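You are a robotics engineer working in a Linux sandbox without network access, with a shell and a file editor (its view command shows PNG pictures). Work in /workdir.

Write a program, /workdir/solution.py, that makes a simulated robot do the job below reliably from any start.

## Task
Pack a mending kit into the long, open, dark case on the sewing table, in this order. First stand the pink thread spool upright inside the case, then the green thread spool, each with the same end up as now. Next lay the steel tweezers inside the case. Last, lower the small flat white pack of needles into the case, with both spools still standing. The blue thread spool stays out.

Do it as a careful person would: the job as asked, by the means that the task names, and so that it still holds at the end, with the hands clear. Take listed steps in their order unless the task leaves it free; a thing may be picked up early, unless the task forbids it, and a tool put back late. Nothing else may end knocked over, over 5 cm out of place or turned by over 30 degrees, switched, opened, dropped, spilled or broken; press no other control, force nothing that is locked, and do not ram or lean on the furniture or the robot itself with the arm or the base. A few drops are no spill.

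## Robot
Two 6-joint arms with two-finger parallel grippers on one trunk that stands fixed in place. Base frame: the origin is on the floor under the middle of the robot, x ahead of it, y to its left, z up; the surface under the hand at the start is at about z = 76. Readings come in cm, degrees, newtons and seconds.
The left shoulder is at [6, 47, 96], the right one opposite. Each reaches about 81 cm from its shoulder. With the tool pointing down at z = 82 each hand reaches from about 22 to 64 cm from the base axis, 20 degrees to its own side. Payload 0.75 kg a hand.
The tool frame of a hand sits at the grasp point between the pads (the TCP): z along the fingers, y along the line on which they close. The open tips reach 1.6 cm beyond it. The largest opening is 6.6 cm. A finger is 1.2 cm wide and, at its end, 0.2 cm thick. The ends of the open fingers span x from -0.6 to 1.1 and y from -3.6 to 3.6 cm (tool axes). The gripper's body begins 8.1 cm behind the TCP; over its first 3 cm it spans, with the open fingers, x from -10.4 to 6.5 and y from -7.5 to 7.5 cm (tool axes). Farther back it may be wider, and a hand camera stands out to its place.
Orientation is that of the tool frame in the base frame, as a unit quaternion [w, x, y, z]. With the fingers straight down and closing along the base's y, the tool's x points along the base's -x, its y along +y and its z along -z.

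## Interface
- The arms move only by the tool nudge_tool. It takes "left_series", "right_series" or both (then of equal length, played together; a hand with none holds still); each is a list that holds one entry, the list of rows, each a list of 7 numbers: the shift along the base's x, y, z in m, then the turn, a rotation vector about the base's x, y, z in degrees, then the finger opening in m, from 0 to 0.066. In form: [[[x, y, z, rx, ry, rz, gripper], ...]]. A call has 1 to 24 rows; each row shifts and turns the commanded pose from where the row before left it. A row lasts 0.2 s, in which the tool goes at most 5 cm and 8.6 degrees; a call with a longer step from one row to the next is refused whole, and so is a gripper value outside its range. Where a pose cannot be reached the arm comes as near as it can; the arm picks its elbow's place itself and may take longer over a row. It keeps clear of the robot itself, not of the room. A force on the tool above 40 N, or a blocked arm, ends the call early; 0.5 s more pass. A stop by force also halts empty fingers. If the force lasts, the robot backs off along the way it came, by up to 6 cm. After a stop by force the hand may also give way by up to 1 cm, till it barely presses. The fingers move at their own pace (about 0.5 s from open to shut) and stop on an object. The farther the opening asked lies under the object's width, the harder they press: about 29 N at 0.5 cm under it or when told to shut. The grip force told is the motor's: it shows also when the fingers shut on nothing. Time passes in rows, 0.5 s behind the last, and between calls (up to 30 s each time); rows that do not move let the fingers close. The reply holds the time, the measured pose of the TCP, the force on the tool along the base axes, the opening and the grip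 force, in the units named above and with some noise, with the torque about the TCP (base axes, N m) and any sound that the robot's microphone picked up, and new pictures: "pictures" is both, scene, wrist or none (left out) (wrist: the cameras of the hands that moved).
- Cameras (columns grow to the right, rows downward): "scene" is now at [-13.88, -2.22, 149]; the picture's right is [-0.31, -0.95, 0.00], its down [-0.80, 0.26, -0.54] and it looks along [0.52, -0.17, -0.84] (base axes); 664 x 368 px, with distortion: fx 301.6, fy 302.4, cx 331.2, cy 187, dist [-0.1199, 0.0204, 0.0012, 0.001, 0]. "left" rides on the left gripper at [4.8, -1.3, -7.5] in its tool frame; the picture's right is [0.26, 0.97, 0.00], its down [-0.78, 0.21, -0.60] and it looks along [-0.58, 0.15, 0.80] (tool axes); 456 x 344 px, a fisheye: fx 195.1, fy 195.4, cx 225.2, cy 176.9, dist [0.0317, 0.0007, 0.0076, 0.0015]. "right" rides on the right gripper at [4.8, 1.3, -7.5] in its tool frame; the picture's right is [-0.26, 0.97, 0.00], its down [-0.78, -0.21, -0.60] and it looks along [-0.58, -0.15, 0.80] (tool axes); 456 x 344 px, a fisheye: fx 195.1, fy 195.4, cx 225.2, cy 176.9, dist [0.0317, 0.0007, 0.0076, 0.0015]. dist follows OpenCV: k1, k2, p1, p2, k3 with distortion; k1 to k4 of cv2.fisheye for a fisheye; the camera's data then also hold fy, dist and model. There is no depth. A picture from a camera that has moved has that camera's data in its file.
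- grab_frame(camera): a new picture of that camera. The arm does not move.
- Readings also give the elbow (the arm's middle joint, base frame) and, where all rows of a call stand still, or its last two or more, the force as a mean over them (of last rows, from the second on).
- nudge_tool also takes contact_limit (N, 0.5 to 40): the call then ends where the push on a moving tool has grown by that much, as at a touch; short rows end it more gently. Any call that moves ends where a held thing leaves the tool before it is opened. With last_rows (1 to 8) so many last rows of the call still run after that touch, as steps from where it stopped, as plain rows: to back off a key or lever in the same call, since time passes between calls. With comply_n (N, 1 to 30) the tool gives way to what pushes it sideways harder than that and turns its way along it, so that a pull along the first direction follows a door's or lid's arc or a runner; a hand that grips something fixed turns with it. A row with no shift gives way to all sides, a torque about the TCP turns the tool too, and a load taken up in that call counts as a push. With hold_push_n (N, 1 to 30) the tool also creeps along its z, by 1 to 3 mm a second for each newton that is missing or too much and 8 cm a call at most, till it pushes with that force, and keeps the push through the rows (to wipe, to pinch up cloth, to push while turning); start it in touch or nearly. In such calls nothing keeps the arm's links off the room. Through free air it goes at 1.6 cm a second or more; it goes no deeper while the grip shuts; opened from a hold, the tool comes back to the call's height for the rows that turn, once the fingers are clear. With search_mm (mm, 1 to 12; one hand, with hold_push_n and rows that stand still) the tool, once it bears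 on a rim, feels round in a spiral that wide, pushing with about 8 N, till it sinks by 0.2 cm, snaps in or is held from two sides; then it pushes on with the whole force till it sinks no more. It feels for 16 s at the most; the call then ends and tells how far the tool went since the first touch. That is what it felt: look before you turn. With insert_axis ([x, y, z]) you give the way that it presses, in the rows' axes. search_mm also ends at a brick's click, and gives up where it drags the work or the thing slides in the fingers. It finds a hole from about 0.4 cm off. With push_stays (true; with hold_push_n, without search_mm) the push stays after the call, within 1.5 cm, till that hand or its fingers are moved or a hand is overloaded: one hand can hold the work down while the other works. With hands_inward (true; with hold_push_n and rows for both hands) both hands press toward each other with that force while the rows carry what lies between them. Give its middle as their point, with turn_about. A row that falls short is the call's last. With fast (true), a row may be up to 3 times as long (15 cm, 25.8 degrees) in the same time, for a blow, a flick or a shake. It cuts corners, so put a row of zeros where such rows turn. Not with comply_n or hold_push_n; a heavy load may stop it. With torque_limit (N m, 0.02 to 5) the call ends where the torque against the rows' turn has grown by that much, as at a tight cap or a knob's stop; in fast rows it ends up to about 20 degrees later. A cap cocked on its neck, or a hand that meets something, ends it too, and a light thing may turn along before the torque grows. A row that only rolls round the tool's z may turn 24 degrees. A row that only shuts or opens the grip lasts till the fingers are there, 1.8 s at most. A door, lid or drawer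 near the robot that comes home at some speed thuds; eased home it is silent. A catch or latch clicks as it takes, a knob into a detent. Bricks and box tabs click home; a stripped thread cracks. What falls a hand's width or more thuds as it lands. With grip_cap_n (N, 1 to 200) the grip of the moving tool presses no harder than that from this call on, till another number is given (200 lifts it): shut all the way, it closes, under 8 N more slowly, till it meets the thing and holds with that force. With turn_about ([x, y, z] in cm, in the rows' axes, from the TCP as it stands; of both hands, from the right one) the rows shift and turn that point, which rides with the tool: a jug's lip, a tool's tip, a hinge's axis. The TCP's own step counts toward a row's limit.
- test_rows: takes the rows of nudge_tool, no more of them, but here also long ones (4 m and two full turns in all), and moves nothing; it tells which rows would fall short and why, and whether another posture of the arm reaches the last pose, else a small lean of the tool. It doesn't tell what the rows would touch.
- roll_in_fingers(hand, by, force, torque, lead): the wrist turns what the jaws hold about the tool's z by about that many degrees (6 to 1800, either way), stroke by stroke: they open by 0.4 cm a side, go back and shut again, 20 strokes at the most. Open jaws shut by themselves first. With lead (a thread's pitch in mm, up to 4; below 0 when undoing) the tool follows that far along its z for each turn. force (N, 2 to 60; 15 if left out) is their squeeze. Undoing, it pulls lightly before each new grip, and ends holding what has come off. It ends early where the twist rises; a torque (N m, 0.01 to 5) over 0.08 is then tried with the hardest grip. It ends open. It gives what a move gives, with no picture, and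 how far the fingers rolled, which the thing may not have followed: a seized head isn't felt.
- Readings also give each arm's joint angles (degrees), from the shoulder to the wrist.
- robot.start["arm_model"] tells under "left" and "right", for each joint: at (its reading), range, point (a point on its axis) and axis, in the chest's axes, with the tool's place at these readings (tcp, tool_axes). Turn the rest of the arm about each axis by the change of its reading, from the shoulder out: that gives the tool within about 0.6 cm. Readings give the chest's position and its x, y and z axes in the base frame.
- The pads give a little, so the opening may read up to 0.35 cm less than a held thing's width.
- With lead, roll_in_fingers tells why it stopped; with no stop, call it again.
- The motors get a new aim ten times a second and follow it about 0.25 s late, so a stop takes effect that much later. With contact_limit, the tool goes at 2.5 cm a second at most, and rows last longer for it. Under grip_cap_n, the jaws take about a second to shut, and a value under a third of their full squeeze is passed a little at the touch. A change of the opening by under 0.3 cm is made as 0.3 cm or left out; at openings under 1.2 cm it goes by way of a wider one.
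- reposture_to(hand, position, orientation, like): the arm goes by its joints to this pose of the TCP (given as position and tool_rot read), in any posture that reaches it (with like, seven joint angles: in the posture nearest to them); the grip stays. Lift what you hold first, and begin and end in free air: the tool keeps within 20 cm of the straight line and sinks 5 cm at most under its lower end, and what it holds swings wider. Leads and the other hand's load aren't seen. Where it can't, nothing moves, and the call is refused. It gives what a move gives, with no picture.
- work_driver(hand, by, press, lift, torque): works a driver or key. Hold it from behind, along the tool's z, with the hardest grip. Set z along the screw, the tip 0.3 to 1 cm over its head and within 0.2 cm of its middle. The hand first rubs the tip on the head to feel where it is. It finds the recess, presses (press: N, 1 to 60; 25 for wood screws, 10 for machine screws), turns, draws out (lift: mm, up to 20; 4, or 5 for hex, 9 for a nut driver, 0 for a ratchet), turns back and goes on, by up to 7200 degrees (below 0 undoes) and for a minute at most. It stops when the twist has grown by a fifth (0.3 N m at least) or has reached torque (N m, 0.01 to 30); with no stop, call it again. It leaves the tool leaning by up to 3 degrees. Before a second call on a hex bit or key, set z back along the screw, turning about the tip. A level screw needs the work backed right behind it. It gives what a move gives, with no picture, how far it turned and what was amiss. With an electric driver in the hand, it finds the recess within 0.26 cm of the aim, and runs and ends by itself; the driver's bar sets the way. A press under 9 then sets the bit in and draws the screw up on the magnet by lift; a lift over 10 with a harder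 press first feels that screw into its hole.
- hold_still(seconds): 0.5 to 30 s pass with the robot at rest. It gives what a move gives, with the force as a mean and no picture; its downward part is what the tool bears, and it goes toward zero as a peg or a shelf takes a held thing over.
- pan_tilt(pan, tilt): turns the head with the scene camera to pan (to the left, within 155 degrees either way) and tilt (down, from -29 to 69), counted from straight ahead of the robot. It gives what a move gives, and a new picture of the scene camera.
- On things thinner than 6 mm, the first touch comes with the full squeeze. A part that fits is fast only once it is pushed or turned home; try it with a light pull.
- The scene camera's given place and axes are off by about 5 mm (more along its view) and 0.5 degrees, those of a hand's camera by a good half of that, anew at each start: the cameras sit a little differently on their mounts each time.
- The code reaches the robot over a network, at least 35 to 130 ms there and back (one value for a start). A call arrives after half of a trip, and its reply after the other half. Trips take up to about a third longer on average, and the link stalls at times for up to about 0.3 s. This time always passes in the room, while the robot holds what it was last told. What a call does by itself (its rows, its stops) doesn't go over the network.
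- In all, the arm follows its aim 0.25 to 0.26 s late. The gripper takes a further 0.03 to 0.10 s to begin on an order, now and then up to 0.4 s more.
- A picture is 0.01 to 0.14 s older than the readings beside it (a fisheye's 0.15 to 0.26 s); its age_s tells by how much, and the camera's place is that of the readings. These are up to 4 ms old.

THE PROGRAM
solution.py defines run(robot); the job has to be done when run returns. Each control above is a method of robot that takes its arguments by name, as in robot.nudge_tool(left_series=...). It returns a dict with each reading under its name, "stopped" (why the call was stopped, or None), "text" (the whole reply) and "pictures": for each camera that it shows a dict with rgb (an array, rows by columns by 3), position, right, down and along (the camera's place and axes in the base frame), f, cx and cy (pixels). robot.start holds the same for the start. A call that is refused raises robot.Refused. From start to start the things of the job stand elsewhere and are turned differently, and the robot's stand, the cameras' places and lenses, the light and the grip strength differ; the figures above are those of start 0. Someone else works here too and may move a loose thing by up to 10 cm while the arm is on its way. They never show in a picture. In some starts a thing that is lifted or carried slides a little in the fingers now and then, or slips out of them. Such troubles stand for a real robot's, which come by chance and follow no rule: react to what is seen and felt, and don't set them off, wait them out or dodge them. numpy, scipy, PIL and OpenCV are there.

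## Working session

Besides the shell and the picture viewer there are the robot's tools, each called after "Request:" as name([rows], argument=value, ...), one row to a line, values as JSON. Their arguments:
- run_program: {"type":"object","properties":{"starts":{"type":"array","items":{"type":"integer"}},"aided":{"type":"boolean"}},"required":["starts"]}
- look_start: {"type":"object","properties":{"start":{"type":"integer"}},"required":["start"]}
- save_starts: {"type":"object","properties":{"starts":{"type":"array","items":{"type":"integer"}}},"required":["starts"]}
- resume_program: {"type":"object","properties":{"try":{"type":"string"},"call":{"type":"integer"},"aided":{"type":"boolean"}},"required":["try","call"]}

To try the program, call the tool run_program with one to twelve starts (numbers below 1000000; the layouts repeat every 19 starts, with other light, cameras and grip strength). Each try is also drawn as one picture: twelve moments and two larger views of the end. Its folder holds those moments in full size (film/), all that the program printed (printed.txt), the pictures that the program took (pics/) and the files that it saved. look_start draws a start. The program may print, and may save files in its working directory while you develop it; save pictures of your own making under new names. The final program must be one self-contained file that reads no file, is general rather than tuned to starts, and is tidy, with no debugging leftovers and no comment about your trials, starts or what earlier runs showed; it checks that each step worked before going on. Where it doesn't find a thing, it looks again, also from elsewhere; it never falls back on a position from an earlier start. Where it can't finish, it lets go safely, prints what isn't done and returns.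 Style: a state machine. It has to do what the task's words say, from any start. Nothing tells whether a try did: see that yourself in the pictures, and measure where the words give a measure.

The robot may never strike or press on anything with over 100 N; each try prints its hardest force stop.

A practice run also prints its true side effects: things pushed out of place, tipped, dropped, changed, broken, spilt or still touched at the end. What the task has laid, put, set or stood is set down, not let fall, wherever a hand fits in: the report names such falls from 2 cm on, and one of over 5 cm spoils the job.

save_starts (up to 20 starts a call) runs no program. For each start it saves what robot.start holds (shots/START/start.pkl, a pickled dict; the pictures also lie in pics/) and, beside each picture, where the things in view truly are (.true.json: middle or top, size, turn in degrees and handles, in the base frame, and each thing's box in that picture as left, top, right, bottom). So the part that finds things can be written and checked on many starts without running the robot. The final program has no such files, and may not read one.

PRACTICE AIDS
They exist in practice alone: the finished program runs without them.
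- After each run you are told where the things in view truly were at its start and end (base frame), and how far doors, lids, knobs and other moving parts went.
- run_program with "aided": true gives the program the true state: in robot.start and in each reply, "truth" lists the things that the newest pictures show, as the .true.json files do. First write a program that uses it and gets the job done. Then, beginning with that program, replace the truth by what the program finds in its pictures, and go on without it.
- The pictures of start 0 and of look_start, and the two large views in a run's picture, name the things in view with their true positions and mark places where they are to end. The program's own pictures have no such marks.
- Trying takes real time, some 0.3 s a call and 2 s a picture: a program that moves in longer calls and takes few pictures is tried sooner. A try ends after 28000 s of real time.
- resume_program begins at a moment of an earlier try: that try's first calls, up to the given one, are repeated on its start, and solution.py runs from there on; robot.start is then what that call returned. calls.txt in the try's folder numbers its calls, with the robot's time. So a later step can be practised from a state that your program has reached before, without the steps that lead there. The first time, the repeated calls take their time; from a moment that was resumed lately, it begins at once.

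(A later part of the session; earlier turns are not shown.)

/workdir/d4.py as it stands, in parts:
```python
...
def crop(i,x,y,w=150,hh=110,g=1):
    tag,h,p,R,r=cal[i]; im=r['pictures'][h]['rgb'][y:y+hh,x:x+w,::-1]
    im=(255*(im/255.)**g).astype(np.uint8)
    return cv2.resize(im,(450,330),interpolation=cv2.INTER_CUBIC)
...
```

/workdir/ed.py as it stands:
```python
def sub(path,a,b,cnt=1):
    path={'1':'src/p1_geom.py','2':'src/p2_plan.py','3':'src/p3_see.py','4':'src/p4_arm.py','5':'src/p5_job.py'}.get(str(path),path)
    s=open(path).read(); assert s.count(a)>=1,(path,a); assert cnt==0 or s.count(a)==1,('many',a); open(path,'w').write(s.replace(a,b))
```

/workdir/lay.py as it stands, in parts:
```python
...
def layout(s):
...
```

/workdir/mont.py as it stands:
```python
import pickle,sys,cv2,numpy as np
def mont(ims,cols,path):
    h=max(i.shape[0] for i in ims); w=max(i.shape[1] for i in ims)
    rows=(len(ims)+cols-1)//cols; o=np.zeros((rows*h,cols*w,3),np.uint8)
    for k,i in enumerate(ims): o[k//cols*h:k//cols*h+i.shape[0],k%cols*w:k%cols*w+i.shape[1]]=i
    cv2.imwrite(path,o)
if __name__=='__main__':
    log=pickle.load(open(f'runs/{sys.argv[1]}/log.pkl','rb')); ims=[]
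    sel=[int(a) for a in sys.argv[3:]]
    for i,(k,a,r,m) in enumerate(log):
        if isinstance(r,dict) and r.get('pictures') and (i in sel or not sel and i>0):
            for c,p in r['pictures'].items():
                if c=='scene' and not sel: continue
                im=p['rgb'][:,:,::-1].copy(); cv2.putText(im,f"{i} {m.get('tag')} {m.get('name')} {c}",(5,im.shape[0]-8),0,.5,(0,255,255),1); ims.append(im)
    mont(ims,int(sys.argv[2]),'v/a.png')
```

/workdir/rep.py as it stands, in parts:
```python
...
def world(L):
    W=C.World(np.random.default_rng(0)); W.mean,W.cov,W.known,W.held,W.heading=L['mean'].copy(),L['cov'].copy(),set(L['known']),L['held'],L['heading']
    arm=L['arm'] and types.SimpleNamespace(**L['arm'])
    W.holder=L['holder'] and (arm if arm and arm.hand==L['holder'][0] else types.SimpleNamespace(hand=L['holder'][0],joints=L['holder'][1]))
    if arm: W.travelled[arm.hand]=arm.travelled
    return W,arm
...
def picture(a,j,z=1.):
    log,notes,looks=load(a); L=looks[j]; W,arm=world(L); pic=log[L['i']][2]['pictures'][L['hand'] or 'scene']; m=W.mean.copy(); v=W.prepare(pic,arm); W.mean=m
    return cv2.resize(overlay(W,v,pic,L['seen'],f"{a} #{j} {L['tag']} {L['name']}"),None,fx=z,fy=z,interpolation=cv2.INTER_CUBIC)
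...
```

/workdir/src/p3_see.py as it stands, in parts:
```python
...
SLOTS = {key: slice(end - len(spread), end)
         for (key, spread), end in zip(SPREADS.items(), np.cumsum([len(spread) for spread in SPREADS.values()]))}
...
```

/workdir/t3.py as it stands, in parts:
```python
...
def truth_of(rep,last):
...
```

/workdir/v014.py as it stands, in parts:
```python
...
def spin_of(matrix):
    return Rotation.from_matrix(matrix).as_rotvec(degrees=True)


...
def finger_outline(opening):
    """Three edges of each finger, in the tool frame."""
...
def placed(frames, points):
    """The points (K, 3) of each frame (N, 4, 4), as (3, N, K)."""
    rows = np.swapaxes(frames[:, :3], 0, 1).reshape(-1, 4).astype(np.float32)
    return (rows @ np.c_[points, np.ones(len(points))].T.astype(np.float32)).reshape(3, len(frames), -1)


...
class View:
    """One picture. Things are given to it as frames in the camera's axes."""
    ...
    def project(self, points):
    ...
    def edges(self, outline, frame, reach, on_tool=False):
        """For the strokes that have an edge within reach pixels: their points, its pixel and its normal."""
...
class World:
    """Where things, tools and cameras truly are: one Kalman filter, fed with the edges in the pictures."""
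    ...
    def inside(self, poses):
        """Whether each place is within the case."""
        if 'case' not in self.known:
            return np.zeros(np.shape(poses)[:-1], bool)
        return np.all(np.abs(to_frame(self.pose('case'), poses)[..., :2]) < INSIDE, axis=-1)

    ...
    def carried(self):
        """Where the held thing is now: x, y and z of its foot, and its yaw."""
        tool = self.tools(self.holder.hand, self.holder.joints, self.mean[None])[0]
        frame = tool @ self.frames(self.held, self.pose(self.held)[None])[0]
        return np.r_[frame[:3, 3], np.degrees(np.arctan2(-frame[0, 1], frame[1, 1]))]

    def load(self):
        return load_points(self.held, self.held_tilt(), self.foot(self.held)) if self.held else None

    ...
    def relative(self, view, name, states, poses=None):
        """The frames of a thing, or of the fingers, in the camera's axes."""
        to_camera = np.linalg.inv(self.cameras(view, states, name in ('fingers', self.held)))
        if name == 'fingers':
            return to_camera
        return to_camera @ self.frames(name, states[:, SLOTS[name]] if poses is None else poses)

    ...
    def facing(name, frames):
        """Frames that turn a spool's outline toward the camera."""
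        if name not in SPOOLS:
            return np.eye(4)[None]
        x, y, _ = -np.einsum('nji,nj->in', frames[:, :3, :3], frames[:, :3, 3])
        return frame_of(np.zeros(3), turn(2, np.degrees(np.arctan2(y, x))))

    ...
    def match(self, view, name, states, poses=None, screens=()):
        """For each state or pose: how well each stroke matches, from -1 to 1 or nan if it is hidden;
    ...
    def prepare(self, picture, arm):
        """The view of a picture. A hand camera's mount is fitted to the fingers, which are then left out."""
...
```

```bash
cd /workdir; cat > drops.py <<'E'
# true height of the foot above its support at release (from truth at last look + tool travel), est error in z, tilt
import sys,glob,numpy as np,rep,core as C,lay
from t3 import truth_of
for a in sys.argv[1:]:
  for r in sorted(glob.glob(f'runs/{a}*')):
    log,notes,looks=rep.load(r[5:]); o=r[5:]; last=lay.layout(int(r.split('start')[1]))
    for L in looks:
        W,arm=rep.world(L); n=L['held']
        if n: last[n][:2]=W.carried()[:2]
        T=truth_of(log[L['i']][2],last)
        if not n or L['tag']!='lower' or n not in T: continue
        i=L['i']
        while i+1<len(log) and log[i+1][3]['tag']=='set_down' and log[i+1][3]['held']: i+=1
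        if i==L['i']: continue
        h=arm.hand; dz=log[i-1][2][h+'_position'][2]-arm.position[2]; sup=C.FLOOR if W.inside(W.carried()[:3]) else C.TABLE
        foot=T[n]['centre'][2]-C.SIZE[n][2]/2
        o+=' |%s%s %.1f e%.1f t%d F%.0f'%(n[:2],'*'*(sup==C.TABLE),foot+dz-sup,W.carried()[2]-foot,T[n].get('tilt',0),log[i-1][2][h+'_contact_force'][2])
    print(o)
E
python drops.py 012 013 014
```

```text
012_start10 |pi -0.0 e0.0 t2 F6 |gr 0.1 e0.2 t2 F5 |tw 0.8 e0.1 t8 F3 |pa 0.8 e-0.0 t9 F3
012_start11 |pi* -0.1 e0.6 t2 F16 |pi 0.0 e0.0 t1 F4 |gr -0.1 e0.2 t0 F7 |tw -0.0 e0.4 t4 F8 |pa 0.2 e0.1 t6 F5
012_start13 |pi 0.2 e-0.1 t7 F5 |gr -0.0 e0.3 t2 F7 |tw 0.2 e0.3 t2 F4 |pa 0.4 e-0.3 t4 F-4
012_start2 |pi 0.5 e-0.5 t12 F5 |gr 0.0 e-0.1 t0 F4
012_start5 |pi 0.1 e0.1 t7 F7 |gr 0.0 e0.0 t1 F6 |tw* -0.1 e0.3 t1 F10 |tw 0.3 e0.4 t5 F6 |pa 0.6 e0.5 t13 F5
012_start8 |pi -0.1 e0.7 t2 F11 |gr -0.0 e0.4 t0 F6 |tw 0.6 e0.2 t7 F4 |pa 1.0 e-0.0 t12 F5
013_start20 |pi 0.0 e0.3 t0 F4 |gr -0.0 e0.3 t1 F9 |tw 0.6 e-0.0 t5 F2 |pa 0.3 e-0.1 t7 F6
013_start21 |pi* 0.4 e-0.5 t19 F6 |pi 0.1 e0.0 t2 F4 |gr 0.1 e-0.1 t2 F5 |tw 1.7 e0.2 t6 F4 |pa 3.1 e-0.4 t24 F-5 |pa 1.4 e-0.4 t7 F4
013_start28 |pi* 0.0 e-0.1 t1 F6 |pi 0.6 e-0.9 t1 F3 |gr 0.0 e-0.0 t1 F4 |tw* -0.0 e0.1 t0 F12 |tw 0.7 e0.4 t7 F2 |pa 0.7 e-0.3 t6 F5
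013_start31 |pi -0.1 e0.8 t1 F16 |gr -0.0 e0.3 t1 F1 |tw 0.2 e0.4 t4 F5 |pa 0.2 e-0.1 t3 F4
013_start37 |pi* -0.0 e-0.0 t1 F5 |pi -0.0 e0.1 t2 F3 |gr 0.0 e0.1 t2 F5 |tw 0.6 e-0.0 t4 F4 |pa 0.7 e0.0 t14 F4
013_start40 |pi 0.1 e0.1 t4 F6 |gr* 0.1 e-0.0 t3 F7 |gr* 0.0 e0.0 t1 F7 |gr 0.0 e0.2 t1 F6 |tw 1.2 e0.3 t15 F5 |pa 1.6 e0.1 t23 F4
014_start22 |pi 0.8 e-0.9 t1 F5 |gr 0.0 e0.3 t1 F8 |tw 0.5 e-0.3 t5 F-5 |pa 0.2 e0.0 t5 F6
014_start23 |pi 0.1 e0.3 t6 F10 |gr -0.1 e0.1 t2 F4 |tw 0.4 e0.6 t1 F4 |pa 0.1 e-0.2 t3 F4
014_start25 |pi -0.0 e0.2 t1 F7 |gr 0.0 e0.0 t2 F6 |tw 0.2 e-0.0 t2 F4 |pa 0.1 e0.2 t3 F4
014_start26 |pi -0.0 e0.1 t1 F6 |gr 0.0 e0.2 t2 F7 |tw 0.1 e0.2 t3 F5 |pa 0.1 e-0.0 t4 F6
014_start33 |pi -0.0 e0.3 t1 F8 |gr -0.0 e0.2 t1 F-4 |tw 1.0 e0.2 t12 F4 |pa 1.0 e0.0 t17 F5
014_start34 |pi -0.1 e0.1 t1 F7 |gr -0.0 e0.2 t2 F9 |tw 0.3 e0.3 t6 F4 |pa 0.3 e0.4 t17 F11
014_start35 |pi 0.1 e0.4 t3 F10 |gr -0.1 e0.3 t0 F7 |tw 0.4 e0.3 t6 F5 |pa 0.3 e-0.1 t4 F5
014_start36 |pi -0.0 e0.1 t2 F5 |gr 0.0 e0.1 t2 F6 |tw 0.1 e0.3 t5 F5 |pa 0.2 e0.0 t10 F4
```

```bash
cd /workdir; cat > crop.py <<'E'
# python crop.py COLS RUN:j,.. : enlarged middle of the overlays
import sys,rep,cv2,numpy as np
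from mont import mont
ims=[]
for a in sys.argv[2:]:
    r,js=a.split(':')
    for j in js.split(','):
        log,n,looks=rep.load(r); L=looks[int(j)]; W,arm=rep.world(L); pic=log[L['i']][2]['pictures'][L['hand']]; m=W.mean.copy(); v=W.prepare(pic,arm); W.mean=m
        import core as C
        n=L['held'] or L['name']; f=W.relative(v,n,W.mean[None]); f=f@W.facing(n,f); px=v.project(C.placed(f,C.OUTLINES[n][:,0]))[0]
        con=W.match(v,n,W.mean[None])[0][0]; c=px.mean(0).astype(int); x0,y0=np.clip(c-70,0,[316,204]); z=3
        im=cv2.resize(pic['rgb'][y0:y0+140,x0:x0+140],None,fx=z,fy=z,interpolation=cv2.INTER_CUBIC)
        for p,k in zip(px,con): cv2.circle(im,tuple(((p-[x0,y0]+.5)*z).astype(int)),2,(90,90,255) if np.isnan(k) else (0,255,0) if k>.5 else (255,0,0),-1)
        cv2.putText(im,f'{r} #{j}',(4,14),0,.5,(255,255,0),1); ims.append(im[...,::-1])
mont(ims,int(sys.argv[1]),'v/a.png')
E
for r in 014_start22 013_start28 013_start31 012_start8 014_start23 013_start21; do python rep.py $r | grep -E "pin.*HELD" | cut -c1-100| sed "s/^/$r/"; done; sed -n 1,20p mont.py
```

```text
014_start22 18 #6 carr l |pin 100% 1.00 HELD[ -0.7   4.  -15.9] d[-0.2  0.3 -0.6] t1/0
014_start22 22 #7 lowe l |pin 100% 1.00 HELD[ -0.8   4.  -18.5] d[-0.3  0.2 -0.9] t2/1
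013_start28 21 #6 carr l |pin 100% 1.00 HELD[ -0.8   3.1 -20.5] d[-0.4 -0.1 -0.2] t2/1
013_start28 24 #7 lowe l |pin 100% 1.00 HELD[ -0.8   3.1 -21.3] d[-0.4 -0.  -0.1] t0/1
013_start28 61 #15 carr l |pin 100% 1.00 HELD[ -1.4   3.9 -29.9] d[-0.4 -0.2 -0.8] t4/4
013_start28 65 #16 insp l |cas 50% 0.73 (-0.4 0.3 0) |pin 100% 1.00 HELD[ -1.5   3.9 -31.4] d[-0.4 -0.3 -0.9] t
013_start28 67 #17 carr l |pin 100% 1.00 HELD[ -1.5   4.1 -30.2] d[-0.5 -0.2 -1. ] t4/5
013_start28 75 #18 lowe l |pin 100% 1.00 HELD[ -1.5   4.  -32. ] d[-0.5 -0.2 -0.9] t1/1
013_start31 26 #8 carr l |pin 100% 0.91 HELD[  0.9   3.3  10.1] d[-0.1 -0.5  0.1] t0/1
013_start31 30 #9 lowe l |pin 100% 0.96 HELD[ 1.4  2.5  4.8] d[ 0.   0.3  0.7] t5/1
012_start8 20 #7 carr l |pin 100% 0.99 HELD[ -0.2   2.8 -21.1] d[-0.3  0.4  0.6] t3/3
012_start8 28 #8 lowe l |pin 100% 1.00 HELD[  0.1   2.8 -16.2] d[-0.1  0.5  0.7] t6/2
014_start23 21 #6 carr r |pin 100% 1.00 HELD[ -0.1   2.2 -18.7] d[ 0.2  0.1  0.5] t4/4
014_start23 24 #7 lowe r |pin 100% 1.00 HELD[ -0.    2.1 -16.3] d[ 0.4  0.3  0.3] t2/6
013_start21 18 #6 carr l |pin 100% 0.95 HELD[ -1.9   3.9 -41.5] d[ 0.4  0.7 -0.5] t2/18
013_start21 24 #7 lowe l |pin 100% 0.84 HELD[ -1.9   4.1 -39.8] d[ 0.2  0.8 -0.5] t2/19
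013_start21 45 #11 carr l |pin 100% 1.00 HELD[ -0.6   3.3 -21.7] d[-0.1  0.8  0.1] t3/4
013_start21 51 #12 lowe l |pin 100% 1.00 HELD[ -0.6   3.3 -22.1] d[-0.   0.8  0. ] t1/2
import pickle,sys,cv2,numpy as np
def mont(ims,cols,path):
    h=max(i.shape[0] for i in ims); w=max(i.shape[1] for i in ims)
    rows=(len(ims)+cols-1)//cols; o=np.zeros((rows*h,cols*w,3),np.uint8)
    for k,i in enumerate(ims): o[k//cols*h:k//cols*h+i.shape[0],k%cols*w:k%cols*w+i.shape[1]]=i
    cv2.imwrite(path,o)
if __name__=='__main__':
    log=pickle.load(open(f'runs/{sys.argv[1]}/log.pkl','rb')); ims=[]
    sel=[int(a) for a in sys.argv[3:]]
    for i,(k,a,r,m) in enumerate(log):
        if isinstance(r,dict) and r.get('pictures') and (i in sel or not sel and i>0):
            for c,p in r['pictures'].items():
                if c=='scene' and not sel: continue
                im=p['rgb'][:,:,::-1].copy(); cv2.putText(im,f"{i} {m.get('tag')} {m.get('name')} {c}",(5,im.shape[0]-8),0,.5,(0,255,255),1); ims.append(im)
    mont(ims,int(sys.argv[2]),'v/a.png')
```

```bash
cd /workdir; python crop.py 4 014_start22:7 013_start28:7,18 013_start31:8,9 012_start8:8 014_start23:7 013_start21:7
```

```text
(no output)
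```

View /workdir/v/a.png

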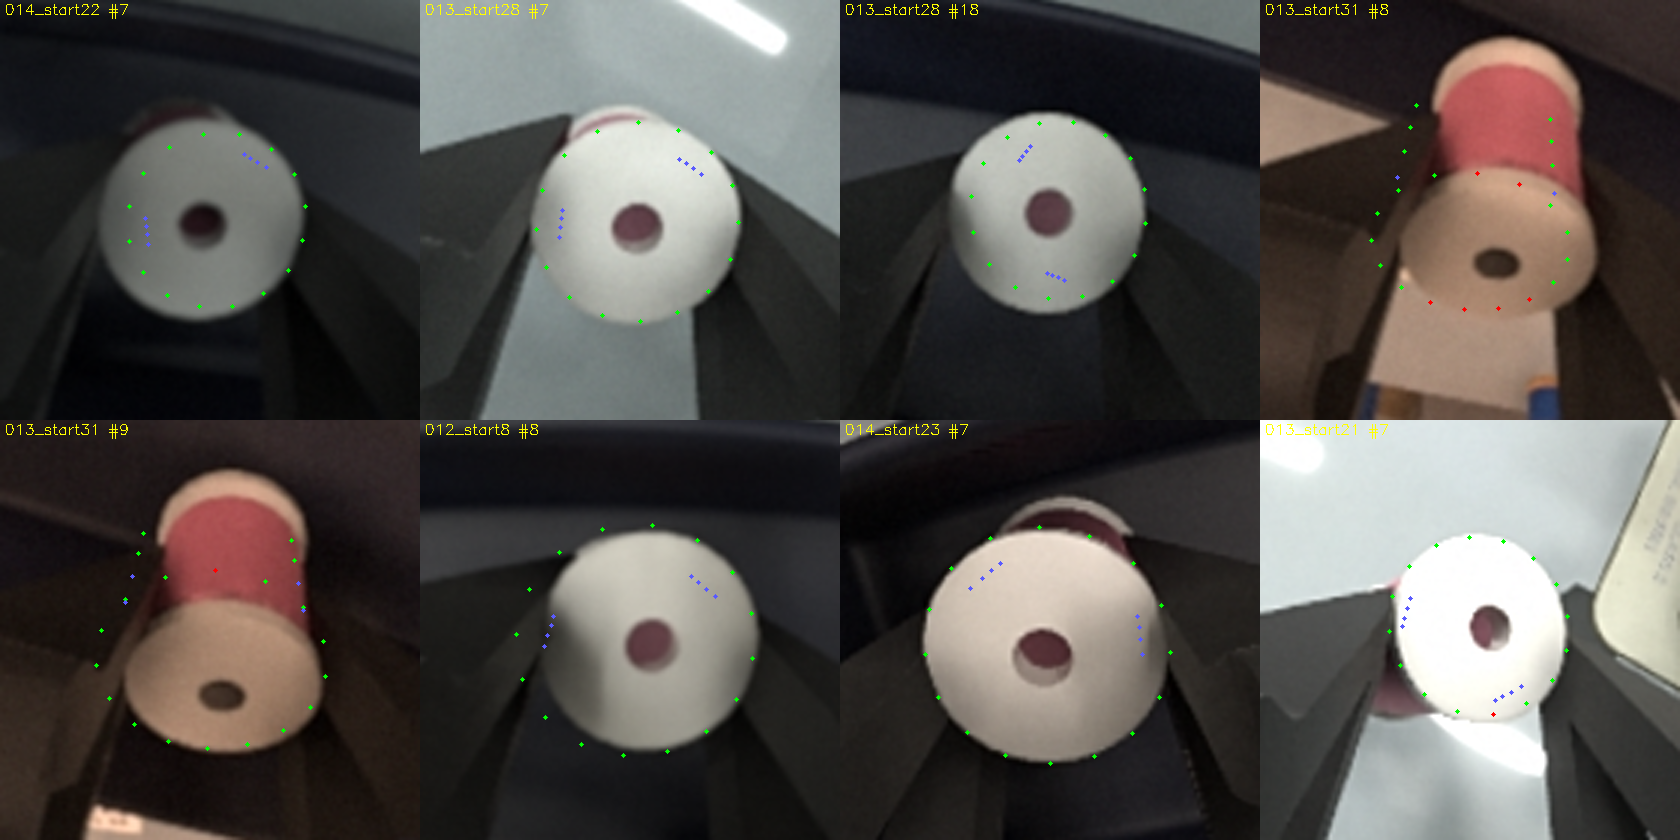

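```bash
cd /workdir; python - <<'E'
from ed import sub
sub('crop.py',"        cv2.putText(","        for p in v.project(C.placed(W.relative(v,'fingers',W.mean[None]),C.finger_outline(arm.opening)[:,0]))[0]: cv2.circle(im,tuple(((p-[x0,y0]+.5)*z).astype(int)),2,(255,255,0),-1)\n        cv2.putText(")
import rep,core as C,numpy as np
np.set_printoptions(precision=2,suppress=True)
for r,js in (('014_start22',(3,4,5,6,7,8)),('013_start31',(3,6,7,8,9,10)),('012_start8',(3,5,6,7,8,9))):
    log,n,looks=rep.load(r)
    for j in js:
        L=looks[j]; s=C.SLOTS[L['hand'],'mount']; print(r,j,L['tag'],L['hand'],L['mean'][s],np.sqrt(np.diag(L['cov'])[s]),L['arm']['opening'])
E
python crop.py 3 014_start22:5,7 013_start31:7,8 012_start8:6,8
```

```text
014_start22 3 survey left [-0.24 -0.   -0.42  0.01 -0.04 -0.03] [ 0.06  0.08  0.12  0.28  0.28  0.27] 6.61
014_start22 4 approach left [-0.34  0.14 -0.44  0.06  0.3  -0.67] [ 0.05  0.06  0.09  0.26  0.26  0.19] 4.7
014_start22 5 descend left [-0.36  0.15 -0.42  0.09  0.4  -0.79] [ 0.05  0.05  0.08  0.24  0.25  0.16] 4.7
014_start22 6 carry left [-0.35  0.15 -0.42  0.07  0.38 -0.77] [ 0.05  0.05  0.08  0.23  0.24  0.15] 2.35
014_start22 7 lower left [-0.35  0.15 -0.42  0.09  0.39 -0.76] [ 0.05  0.05  0.08  0.23  0.24  0.15] 2.35
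014_start22 8 inspect left [-0.36  0.18 -0.48  0.11  0.42 -0.74] [ 0.05  0.05  0.07  0.22  0.23  0.15] 6.61
013_start31 3 survey left [ 0.24 -0.17 -0.14 -0.05  0.05  0.28] [ 0.05  0.07  0.11  0.28  0.28  0.23] 6.61
013_start31 6 approach left [ 0.18 -0.11 -0.18 -0.06  0.16 -0.37] [ 0.05  0.05  0.07  0.23  0.25  0.18] 4.7
013_start31 7 descend left [ 0.16 -0.1  -0.2  -0.08  0.18 -0.4 ] [ 0.05  0.05  0.07  0.23  0.24  0.18] 4.7
013_start31 8 carry left [ 0.15 -0.1  -0.19 -0.11  0.19 -0.4 ] [ 0.05  0.05  0.07  0.22  0.24  0.18] 2.1
013_start31 9 lower left [ 0.14 -0.11 -0.19 -0.12  0.25 -0.44] [ 0.05  0.05  0.07  0.22  0.23  0.17] 2.1
013_start31 10 inspect left [ 0.14 -0.1  -0.19 -0.07  0.26 -0.43] [ 0.04  0.04  0.07  0.21  0.23  0.17] 6.55
012_start8 3 survey left [ 0.19  0.19  0.37  0.01  0.09 -0.09] [ 0.05  0.06  0.09  0.27  0.28  0.16] 6.59
012_start8 5 approach left [ 0.2   0.11  0.42  0.08  0.01 -0.17] [ 0.04  0.05  0.06  0.24  0.24  0.13] 4.72
012_start8 6 descend left [ 0.21  0.11  0.42  0.14 -0.04 -0.12] [ 0.04  0.04  0.06  0.23  0.23  0.12] 4.72
012_start8 7 carry left [ 0.17  0.08  0.42 -0.01  0.15 -0.13] [ 0.04  0.04  0.05  0.19  0.21  0.12] 2.3
012_start8 8 lower left [ 0.17  0.08  0.42 -0.02  0.17 -0.14] [ 0.03  0.04  0.05  0.19  0.2   0.12] 2.3
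012_start8 9 inspect left [ 0.17  0.09  0.39 -0.01  0.12 -0.12] [ 0.03  0.04  0.05  0.18  0.19  0.11] 6.55
```

View /workdir/v/a.png

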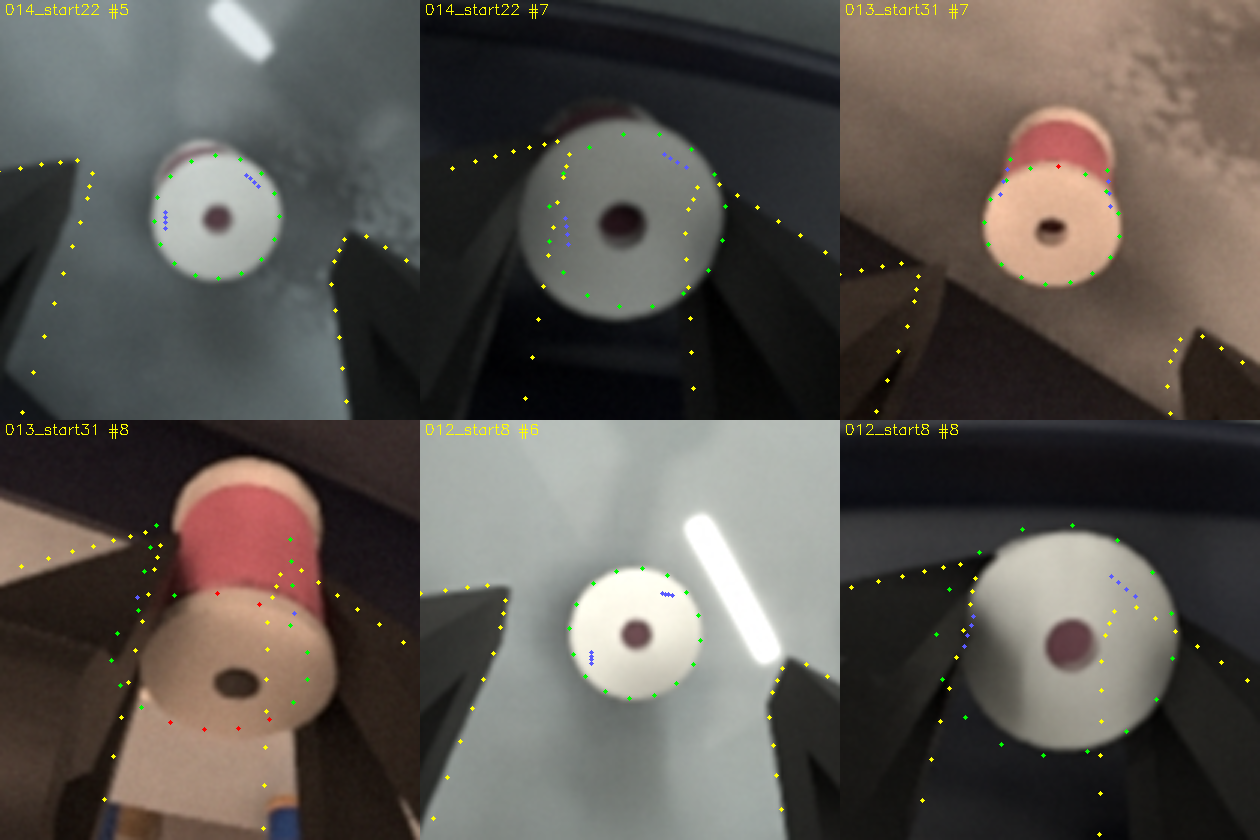

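```bash
cd /workdir; cat > fing.py <<'E'
# share of finger strokes with an edge within 1px, at the filter's mean, per look with open fingers
import sys,glob,numpy as np,rep,core as C
for a in sys.argv[1:]:
  for r in sorted(glob.glob(f'runs/{a}*')):
    log,notes,looks=rep.load(r[5:]); o={'left':'','right':''}
    for L in looks:
        if not L['arm'] or L['held'] or L['arm']['opening']<2: continue
        W,arm=rep.world(L); v=C.View(log[L['i']][2]['pictures'][L['hand']],arm); f=W.relative(v,'fingers',W.mean[None])[0]
        p,px,n=v.edges(C.finger_outline(arm.opening),f,2,True); m=np.sum((v.project(C.placed(f[None],p))[0]-px)*n,1)
        o[L['hand']]+=str(min(9,int(10*np.sum(abs(m)<1)/34)))
    print(r[5:],o['left'],'|',o['right'])
E
python fing.py 012 013 014 | column -c 160
```

```text
bash: column: command not found
Exception ignored on flushing sys.stdout:
BrokenPipeError: [Errno 32] Broken pipe
```

```bash
cd /workdir; python fing.py 012 013 014
```

```text
012_start10 7121 | 777357775745554
012_start11 42240002 | 76647736835
012_start13 412415554670 | 8684673
012_start2 7367657566656365640100242581612 | 8
012_start5 6331527527223 | 8652765
012_start8 844602213 | 7777772774
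013_start20 4 | 55507534555565
013_start21 8776651220245232701 | 9
013_start28 80025602451230 | 86665775762
013_start31 5000002234 | 77728815
013_start37 71110012 | 82377745527
013_start40 77601022222206754681 | 7
014_start22 34602444 | 5782882
014_start23 777111111 | 77845747735
014_start25 72202 | 77838837833
014_start26 5224 | 6462872674
014_start33 8 | 78837825566652
014_start34 53703 | 77757767847729
014_start35 7240474 | 86778882882
014_start36 60110 | 6784774662
```

```bash
cd /workdir; cat > fing2.py <<'E'
import sys,numpy as np,rep,core as C,cv2
from mont import mont
ims=[]
for a in sys.argv[2:]:
    r,js=a.split(':'); log,n,looks=rep.load(r); js=list(map(int,js.split(',')))
    for j in js:
        L=looks[j]; W,arm=rep.world(L); W.mean=looks[js[0]]['mean']; pic=log[L['i']][2]['pictures'][L['hand']]; v=C.View(pic,arm)
        z=2; im=cv2.resize((255*(pic['rgb'][90:260,70:380]/255.)**.6).astype(np.uint8),None,fx=z,fy=z,interpolation=cv2.INTER_CUBIC)
        for p in v.project(C.placed(W.relative(v,'fingers',W.mean[None]),C.finger_outline(arm.opening)[:,0]))[0]: cv2.circle(im,tuple(((p-[70,90]+.5)*z).astype(int)),1,(255,255,0),-1)
        cv2.putText(im,f'{r} #{j} {L["hand"]} {arm.opening}',(4,14),0,.5,(255,0,0),1); ims.append(im[...,::-1])
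mont(ims,int(sys.argv[1]),'v/a.png')
E
python fing2.py 3 013_start31:3,6,7 014_start22:3,4,5 014_start23:3,14,18
```

```text
(no output)
```

View /workdir/v/a.png

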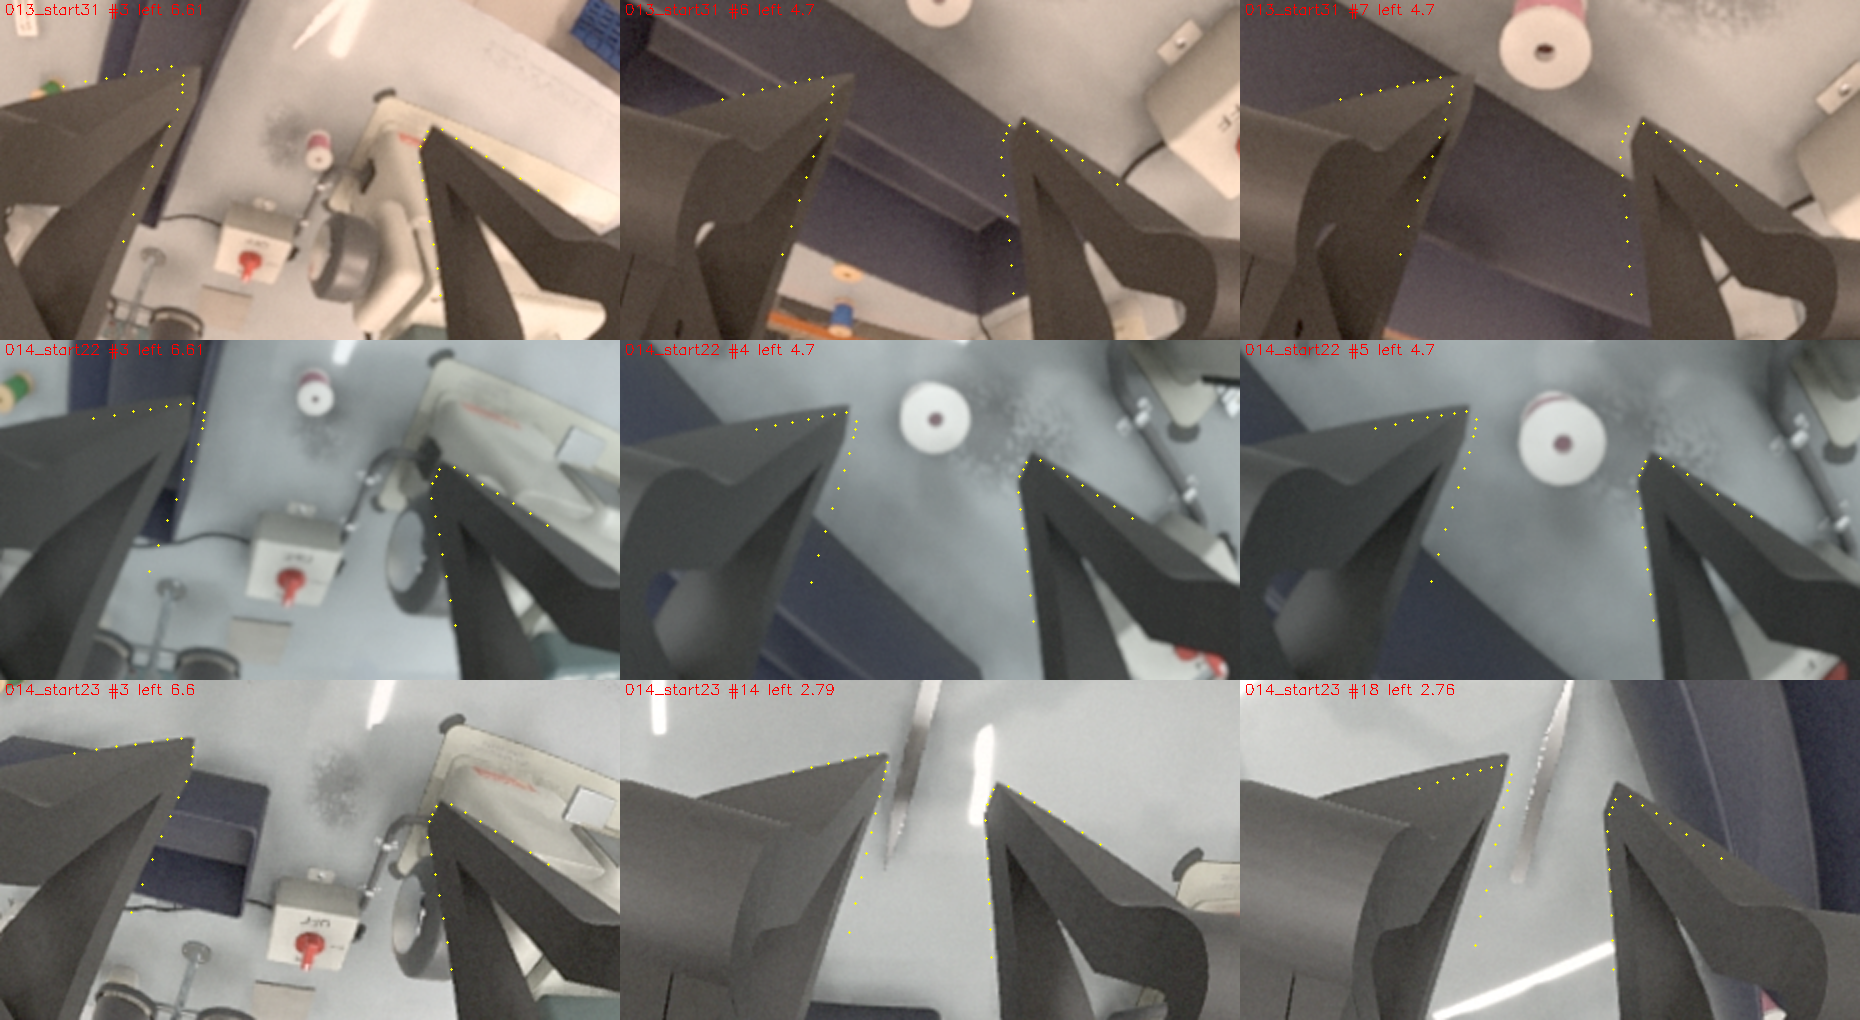

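```bash
cd /workdir; cat > fing3.py <<'E'
import sys,numpy as np,rep,core as C
np.set_printoptions(precision=2,suppress=True,linewidth=170,sign=' ')
for r in sys.argv[1:]:
    log,notes,looks=rep.load(r)
    for hand in C.HANDS:
      for j,L in enumerate(looks):
        if L['hand']!=hand or L['held']: continue
        _,arm=rep.world(L); W=C.World(np.random.default_rng(0)); W.travelled[hand]=arm.travelled; pic=log[L['i']][2]['pictures'][hand]; v=W.prepare(pic,arm); f=W.relative(v,'fingers',W.mean[None])[0]
        p,px,n=v.edges(C.finger_outline(arm.opening),f,2,True); m=np.sum((v.project(C.placed(f[None],p))[0]-px)*n,1)
        tips=v.project(C.placed(f[None],np.array([[.86,2,1.6],[.86,-2,1.6]])))[0]
        print(r[4:],hand[0],j,L['tag'][:4],'%.1f'%arm.opening,'%2d'%np.sum(abs(m)<1),tips.ravel().round(1),W.mean[C.SLOTS[hand,'mount']],v.mount[:3,3],pic.get('age_s'))
E
python fing3.py 014_start23
```

```text
start23 l 3 surv 6.6 25 [ 267.5  143.1  192.3  124.4] [-0.18  0.05 -0.06  0.04 -0.03 -0.17] [ 4.75 -1.13 -7.44] 0.167
start23 l 14 appr 2.8 25 [ 267.8  142.8  192.3  124.3] [-0.18  0.03  0.01  0.02  0.06  0.02] [ 4.73 -1.14 -7.48] 0.173
start23 l 15 desc 2.8 25 [ 267.9  142.9  192.5  124.3] [-0.2   0.05 -0.01  0.02  0.06  0.01] [ 4.75 -1.14 -7.45] 0.178
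start23 l 16 insp 6.6 19 [ 265.6  142.4  185.2  123.1] [ 0.21 -0.06  0.56  0.02 -0.07  0.08] [ 4.67 -1.28 -7.46] 0.182
start23 l 17 sear 6.6 22 [ 266.9  142.7  191.8  124.1] [-0.16  0.21  0.08  0.06 -0.18 -0.18] [ 4.95 -1.15 -7.48] 0.17
start23 l 18 appr 2.8 21 [ 267.9  142.6  192.6  124.2] [-0.13  0.31  0.05  0.    0.09  0.08] [ 4.99 -1.3  -7.37] 0.177
start23 l 19 desc 2.8 24 [ 267.7  142.8  192.7  124.3] [-0.11  0.29  0.05  0.    0.09 -0.01] [ 4.98 -1.31 -7.4 ] 0.184
start23 l 22 insp 6.6 23 [ 266.8  142.9  190.5  124.3] [ 0.13  0.    0.13  0.   -0.04  0.04] [ 4.69 -1.4  -7.5 ] 0.192
start23 l 23 sear 6.6 18 [ 266.9  142.8  191.8  124.2] [-0.16  0.2   0.02  0.05 -0.17 -0.16] [ 4.91 -1.13 -7.45] 0.19
start23 r 2 surv 6.6 27 [ 259.4  123.9  183.6  142.7] [-0.    0.11  0.11  0.06  0.12  0.18] [ 4.79  1.29 -7.48] 0.2
start23 r 4 appr 4.7 26 [ 259.1  123.8  183.5  142.5] [ 0.02  0.15  0.07 -0.01  0.06  0.08] [ 4.83  1.27 -7.45] 0.213
start23 r 5 desc 4.7 28 [ 259.   123.8  183.4  142.5] [ 0.03  0.14  0.04  0.    0.02  0.08] [ 4.82  1.28 -7.43] 0.208
start23 r 8 insp 6.6 15 [ 259.3  124.2  183.9  142.5] [ 0.04  0.17  0.04  0.01  0.05 -0.06] [ 4.86  1.26 -7.44] 0.196
start23 r 9 appr 4.7 20 [ 259.2  123.9  183.4  142.5] [ 0.04  0.16  0.08 -0.01  0.08  0.09] [ 4.84  1.25 -7.44] 0.191
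start23 r 10 desc 4.7 24 [ 259.5  124.   183.6  142.7] [ 0.03  0.15  0.06  0.01  0.1   0.08] [ 4.83  1.25 -7.42] 0.221
start23 r 13 insp 6.6 17 [ 261.5  123.9  184.1  142.6] [-0.09  0.11  0.27 -0.    0.04 -0.08] [ 4.84  1.3  -7.44] 0.203
start23 r 24 appr 4.9 25 [ 259.2  123.8  183.4  142.5] [ 0.02  0.19  0.07  0.02 -0.01  0.12] [ 4.84  1.28 -7.42] 0.2
start23 r 25 desc 4.9 29 [ 259.1  123.9  183.4  142.5] [ 0.04  0.17  0.08 -0.02  0.01  0.05] [ 4.83  1.26 -7.44] 0.2
start23 r 28 insp 6.6 16 [ 261.6  124.   184.3  142.7] [-0.06  0.09  0.28 -0.01  0.04 -0.09] [ 4.83  1.27 -7.46] 0.224
start23 r 29 sear 6.6 21 [ 259.4  123.6  183.3  142.4] [-0.01  0.17  0.14  0.03  0.13  0.24] [ 4.85  1.27 -7.46] 0.206
```

```bash
cd /workdir; cat > fing4.py <<'E'
import sys,numpy as np,rep,core as C
np.set_printoptions(precision=2,suppress=True,linewidth=170,sign=' ')
for r in sys.argv[1:]:
    log,notes,looks=rep.load(r)
    for hand,s in zip(C.HANDS,(1,-1)):
      nom=C.Rotation.from_matrix(np.column_stack([[.26*s,.97,0],[-.78,.21*s,-.6],[-.58,.15*s,.8]])).as_matrix(); k=0
      for j,L in enumerate(looks):
        if L['hand']!=hand: continue
        k+=1
        if k>(9 if s>0 else 3): break
        _,arm=rep.world(L); pic=log[L['i']][2]['pictures'][hand]; v=C.View(pic,arm)
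        print(r[4:],hand[0],j,L['tag'][:4],v.mount[:3,3],C.spin_of(v.mount[:3,:3]@nom.T),arm.joints.round(0))
E
python fing4.py 014_start23 014_start22; python - <<'E'
import pickle
log=pickle.load(open('/workdir/runs/014_start23/log.pkl','rb'))
for i in(79,):
    r=log[i][2]; print({k:v for k,v in r['pictures']['left'].items() if k!='rgb'},r['left_position'],r['left_tool_rot'])
E
```

```text
start23 l 3 surv [ 4.75 -1.13 -7.44] [-0.12  0.07  0.13] [-52.  16. -16.  -0.  91. -52.]
start23 l 14 appr [ 4.73 -1.14 -7.48] [-0.01  0.17  0.13] [-55.  37. -15.  -8.  82. -44.]
start23 l 15 desc [ 4.75 -1.14 -7.45] [ 0.    0.14  0.09] [-55.  41. -11.  -8.  73. -43.]
start23 l 16 insp [ 4.67 -1.28 -7.46] [-0.08  0.19  0.14] [ -48.   39.  -31.   -6.   79. -109.]
start23 l 17 sear [ 4.95 -1.15 -7.48] [-0.11  0.08  0.17] [-44.  41. -38.  -3.  82.  39.]
start23 l 18 appr [ 4.99 -1.3  -7.37] [-0.11  0.03  0.11] [-59.  47. -37.  21.  88.  65.]
start23 l 19 desc [ 4.98 -1.31 -7.4 ] [-0.13  0.07  0.08] [-59.  53. -35.  22.  81.  62.]
start23 l 20 carr [ 4.69 -1.39 -7.51] [-0.18  0.21  0.14] [ -41.   51.  -47.  -11.   71. -133.]
start23 l 21 lowe [ 4.67 -1.36 -7.5 ] [-0.13  0.22  0.09] [ -42.   58.  -48.  -11.   69. -132.]
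start23 r 2 surv [ 4.79  1.29 -7.48] [ 0.23  0.19 -0.06] [ 51.  12. -10.   0.  89.  51.]
start23 r 4 appr [ 4.83  1.27 -7.45] [ 0.05  0.08 -0.07] [  76.   49.  -39.  -18.   65. -130.]
start23 r 5 desc [ 4.82  1.28 -7.43] [ 0.13 -0.01 -0.04] [  77.   55.  -42.  -18.   64. -128.]
start22 l 3 surv [ 4.68 -1.28 -7.47] [-0.08  0.2   0.06] [-52.  18. -19.   0.  92. -52.]
start22 l 4 appr [ 4.75 -1.18 -7.49] [ 0.03  0.2   0.08] [-45.  40. -25.   2.  90.  14.]
start22 l 5 desc [ 4.74 -1.18 -7.5 ] [-0.07  0.1   0.11] [-45.  40. -19.   1.  83.  13.]
start22 l 6 carr [ 4.82 -1.42 -7.45] [-0.23  0.1   0.1 ] [ -50.   44.  -38.  -14.   74. -128.]
start22 l 7 lowe [ 4.81 -1.41 -7.46] [-0.19  0.09  0.1 ] [ -49.   47.  -32.  -16.   64. -125.]
start22 l 8 insp [ 4.81 -1.39 -7.44] [-0.15  0.17  0.07] [ -49.   42.  -33.  -18.   69. -125.]
start22 l 14 appr [ 4.71 -1.21 -7.46] [-0.05  0.16  0.03] [-62.   9.  26.   2.  46. -23.]
start22 l 15 desc [ 4.7  -1.2  -7.46] [-0.04  0.15  0.1 ] [-62.  18.  29.   3.  33. -24.]
start22 l 16 carr [ 4.7  -1.25 -7.44] [-0.05  0.13  0.09] [-51.  49. -43.   6.  68. -40.]
start22 r 2 surv [ 4.81  1.25 -7.45] [ 0.17  0.18 -0.09] [ 52.  16. -16.   0.  91.  52.]
start22 r 9 appr [ 4.8   1.29 -7.43] [ 0.04  0.17 -0.13] [ 39.  40. -28.   1.  83.  -4.]
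start22 r 10 desc [ 4.83  1.29 -7.44] [ 0.17  0.16 -0.13] [ 40.  41. -22.   1.  74.  -3.]
{'position': array([39.23,  7.76, 97.19]), 'right': array([ 0.9182, -0.379 ,  0.1153]), 'down': array([-0.3961, -0.8823,  0.2543]), 'along': array([ 0.0053, -0.2791, -0.9603]), 'f': 195.1, 'cx': 225.2, 'cy': 176.9, 'fy': 195.4, 'dist': array([0.0317, 0.0007, 0.0076, 0.0015]), 'model': 'fisheye', 'age_s': 0.177} [39.37, 5.5, 88.49] [-0.082, 0.873, 0.445, 0.18]
```

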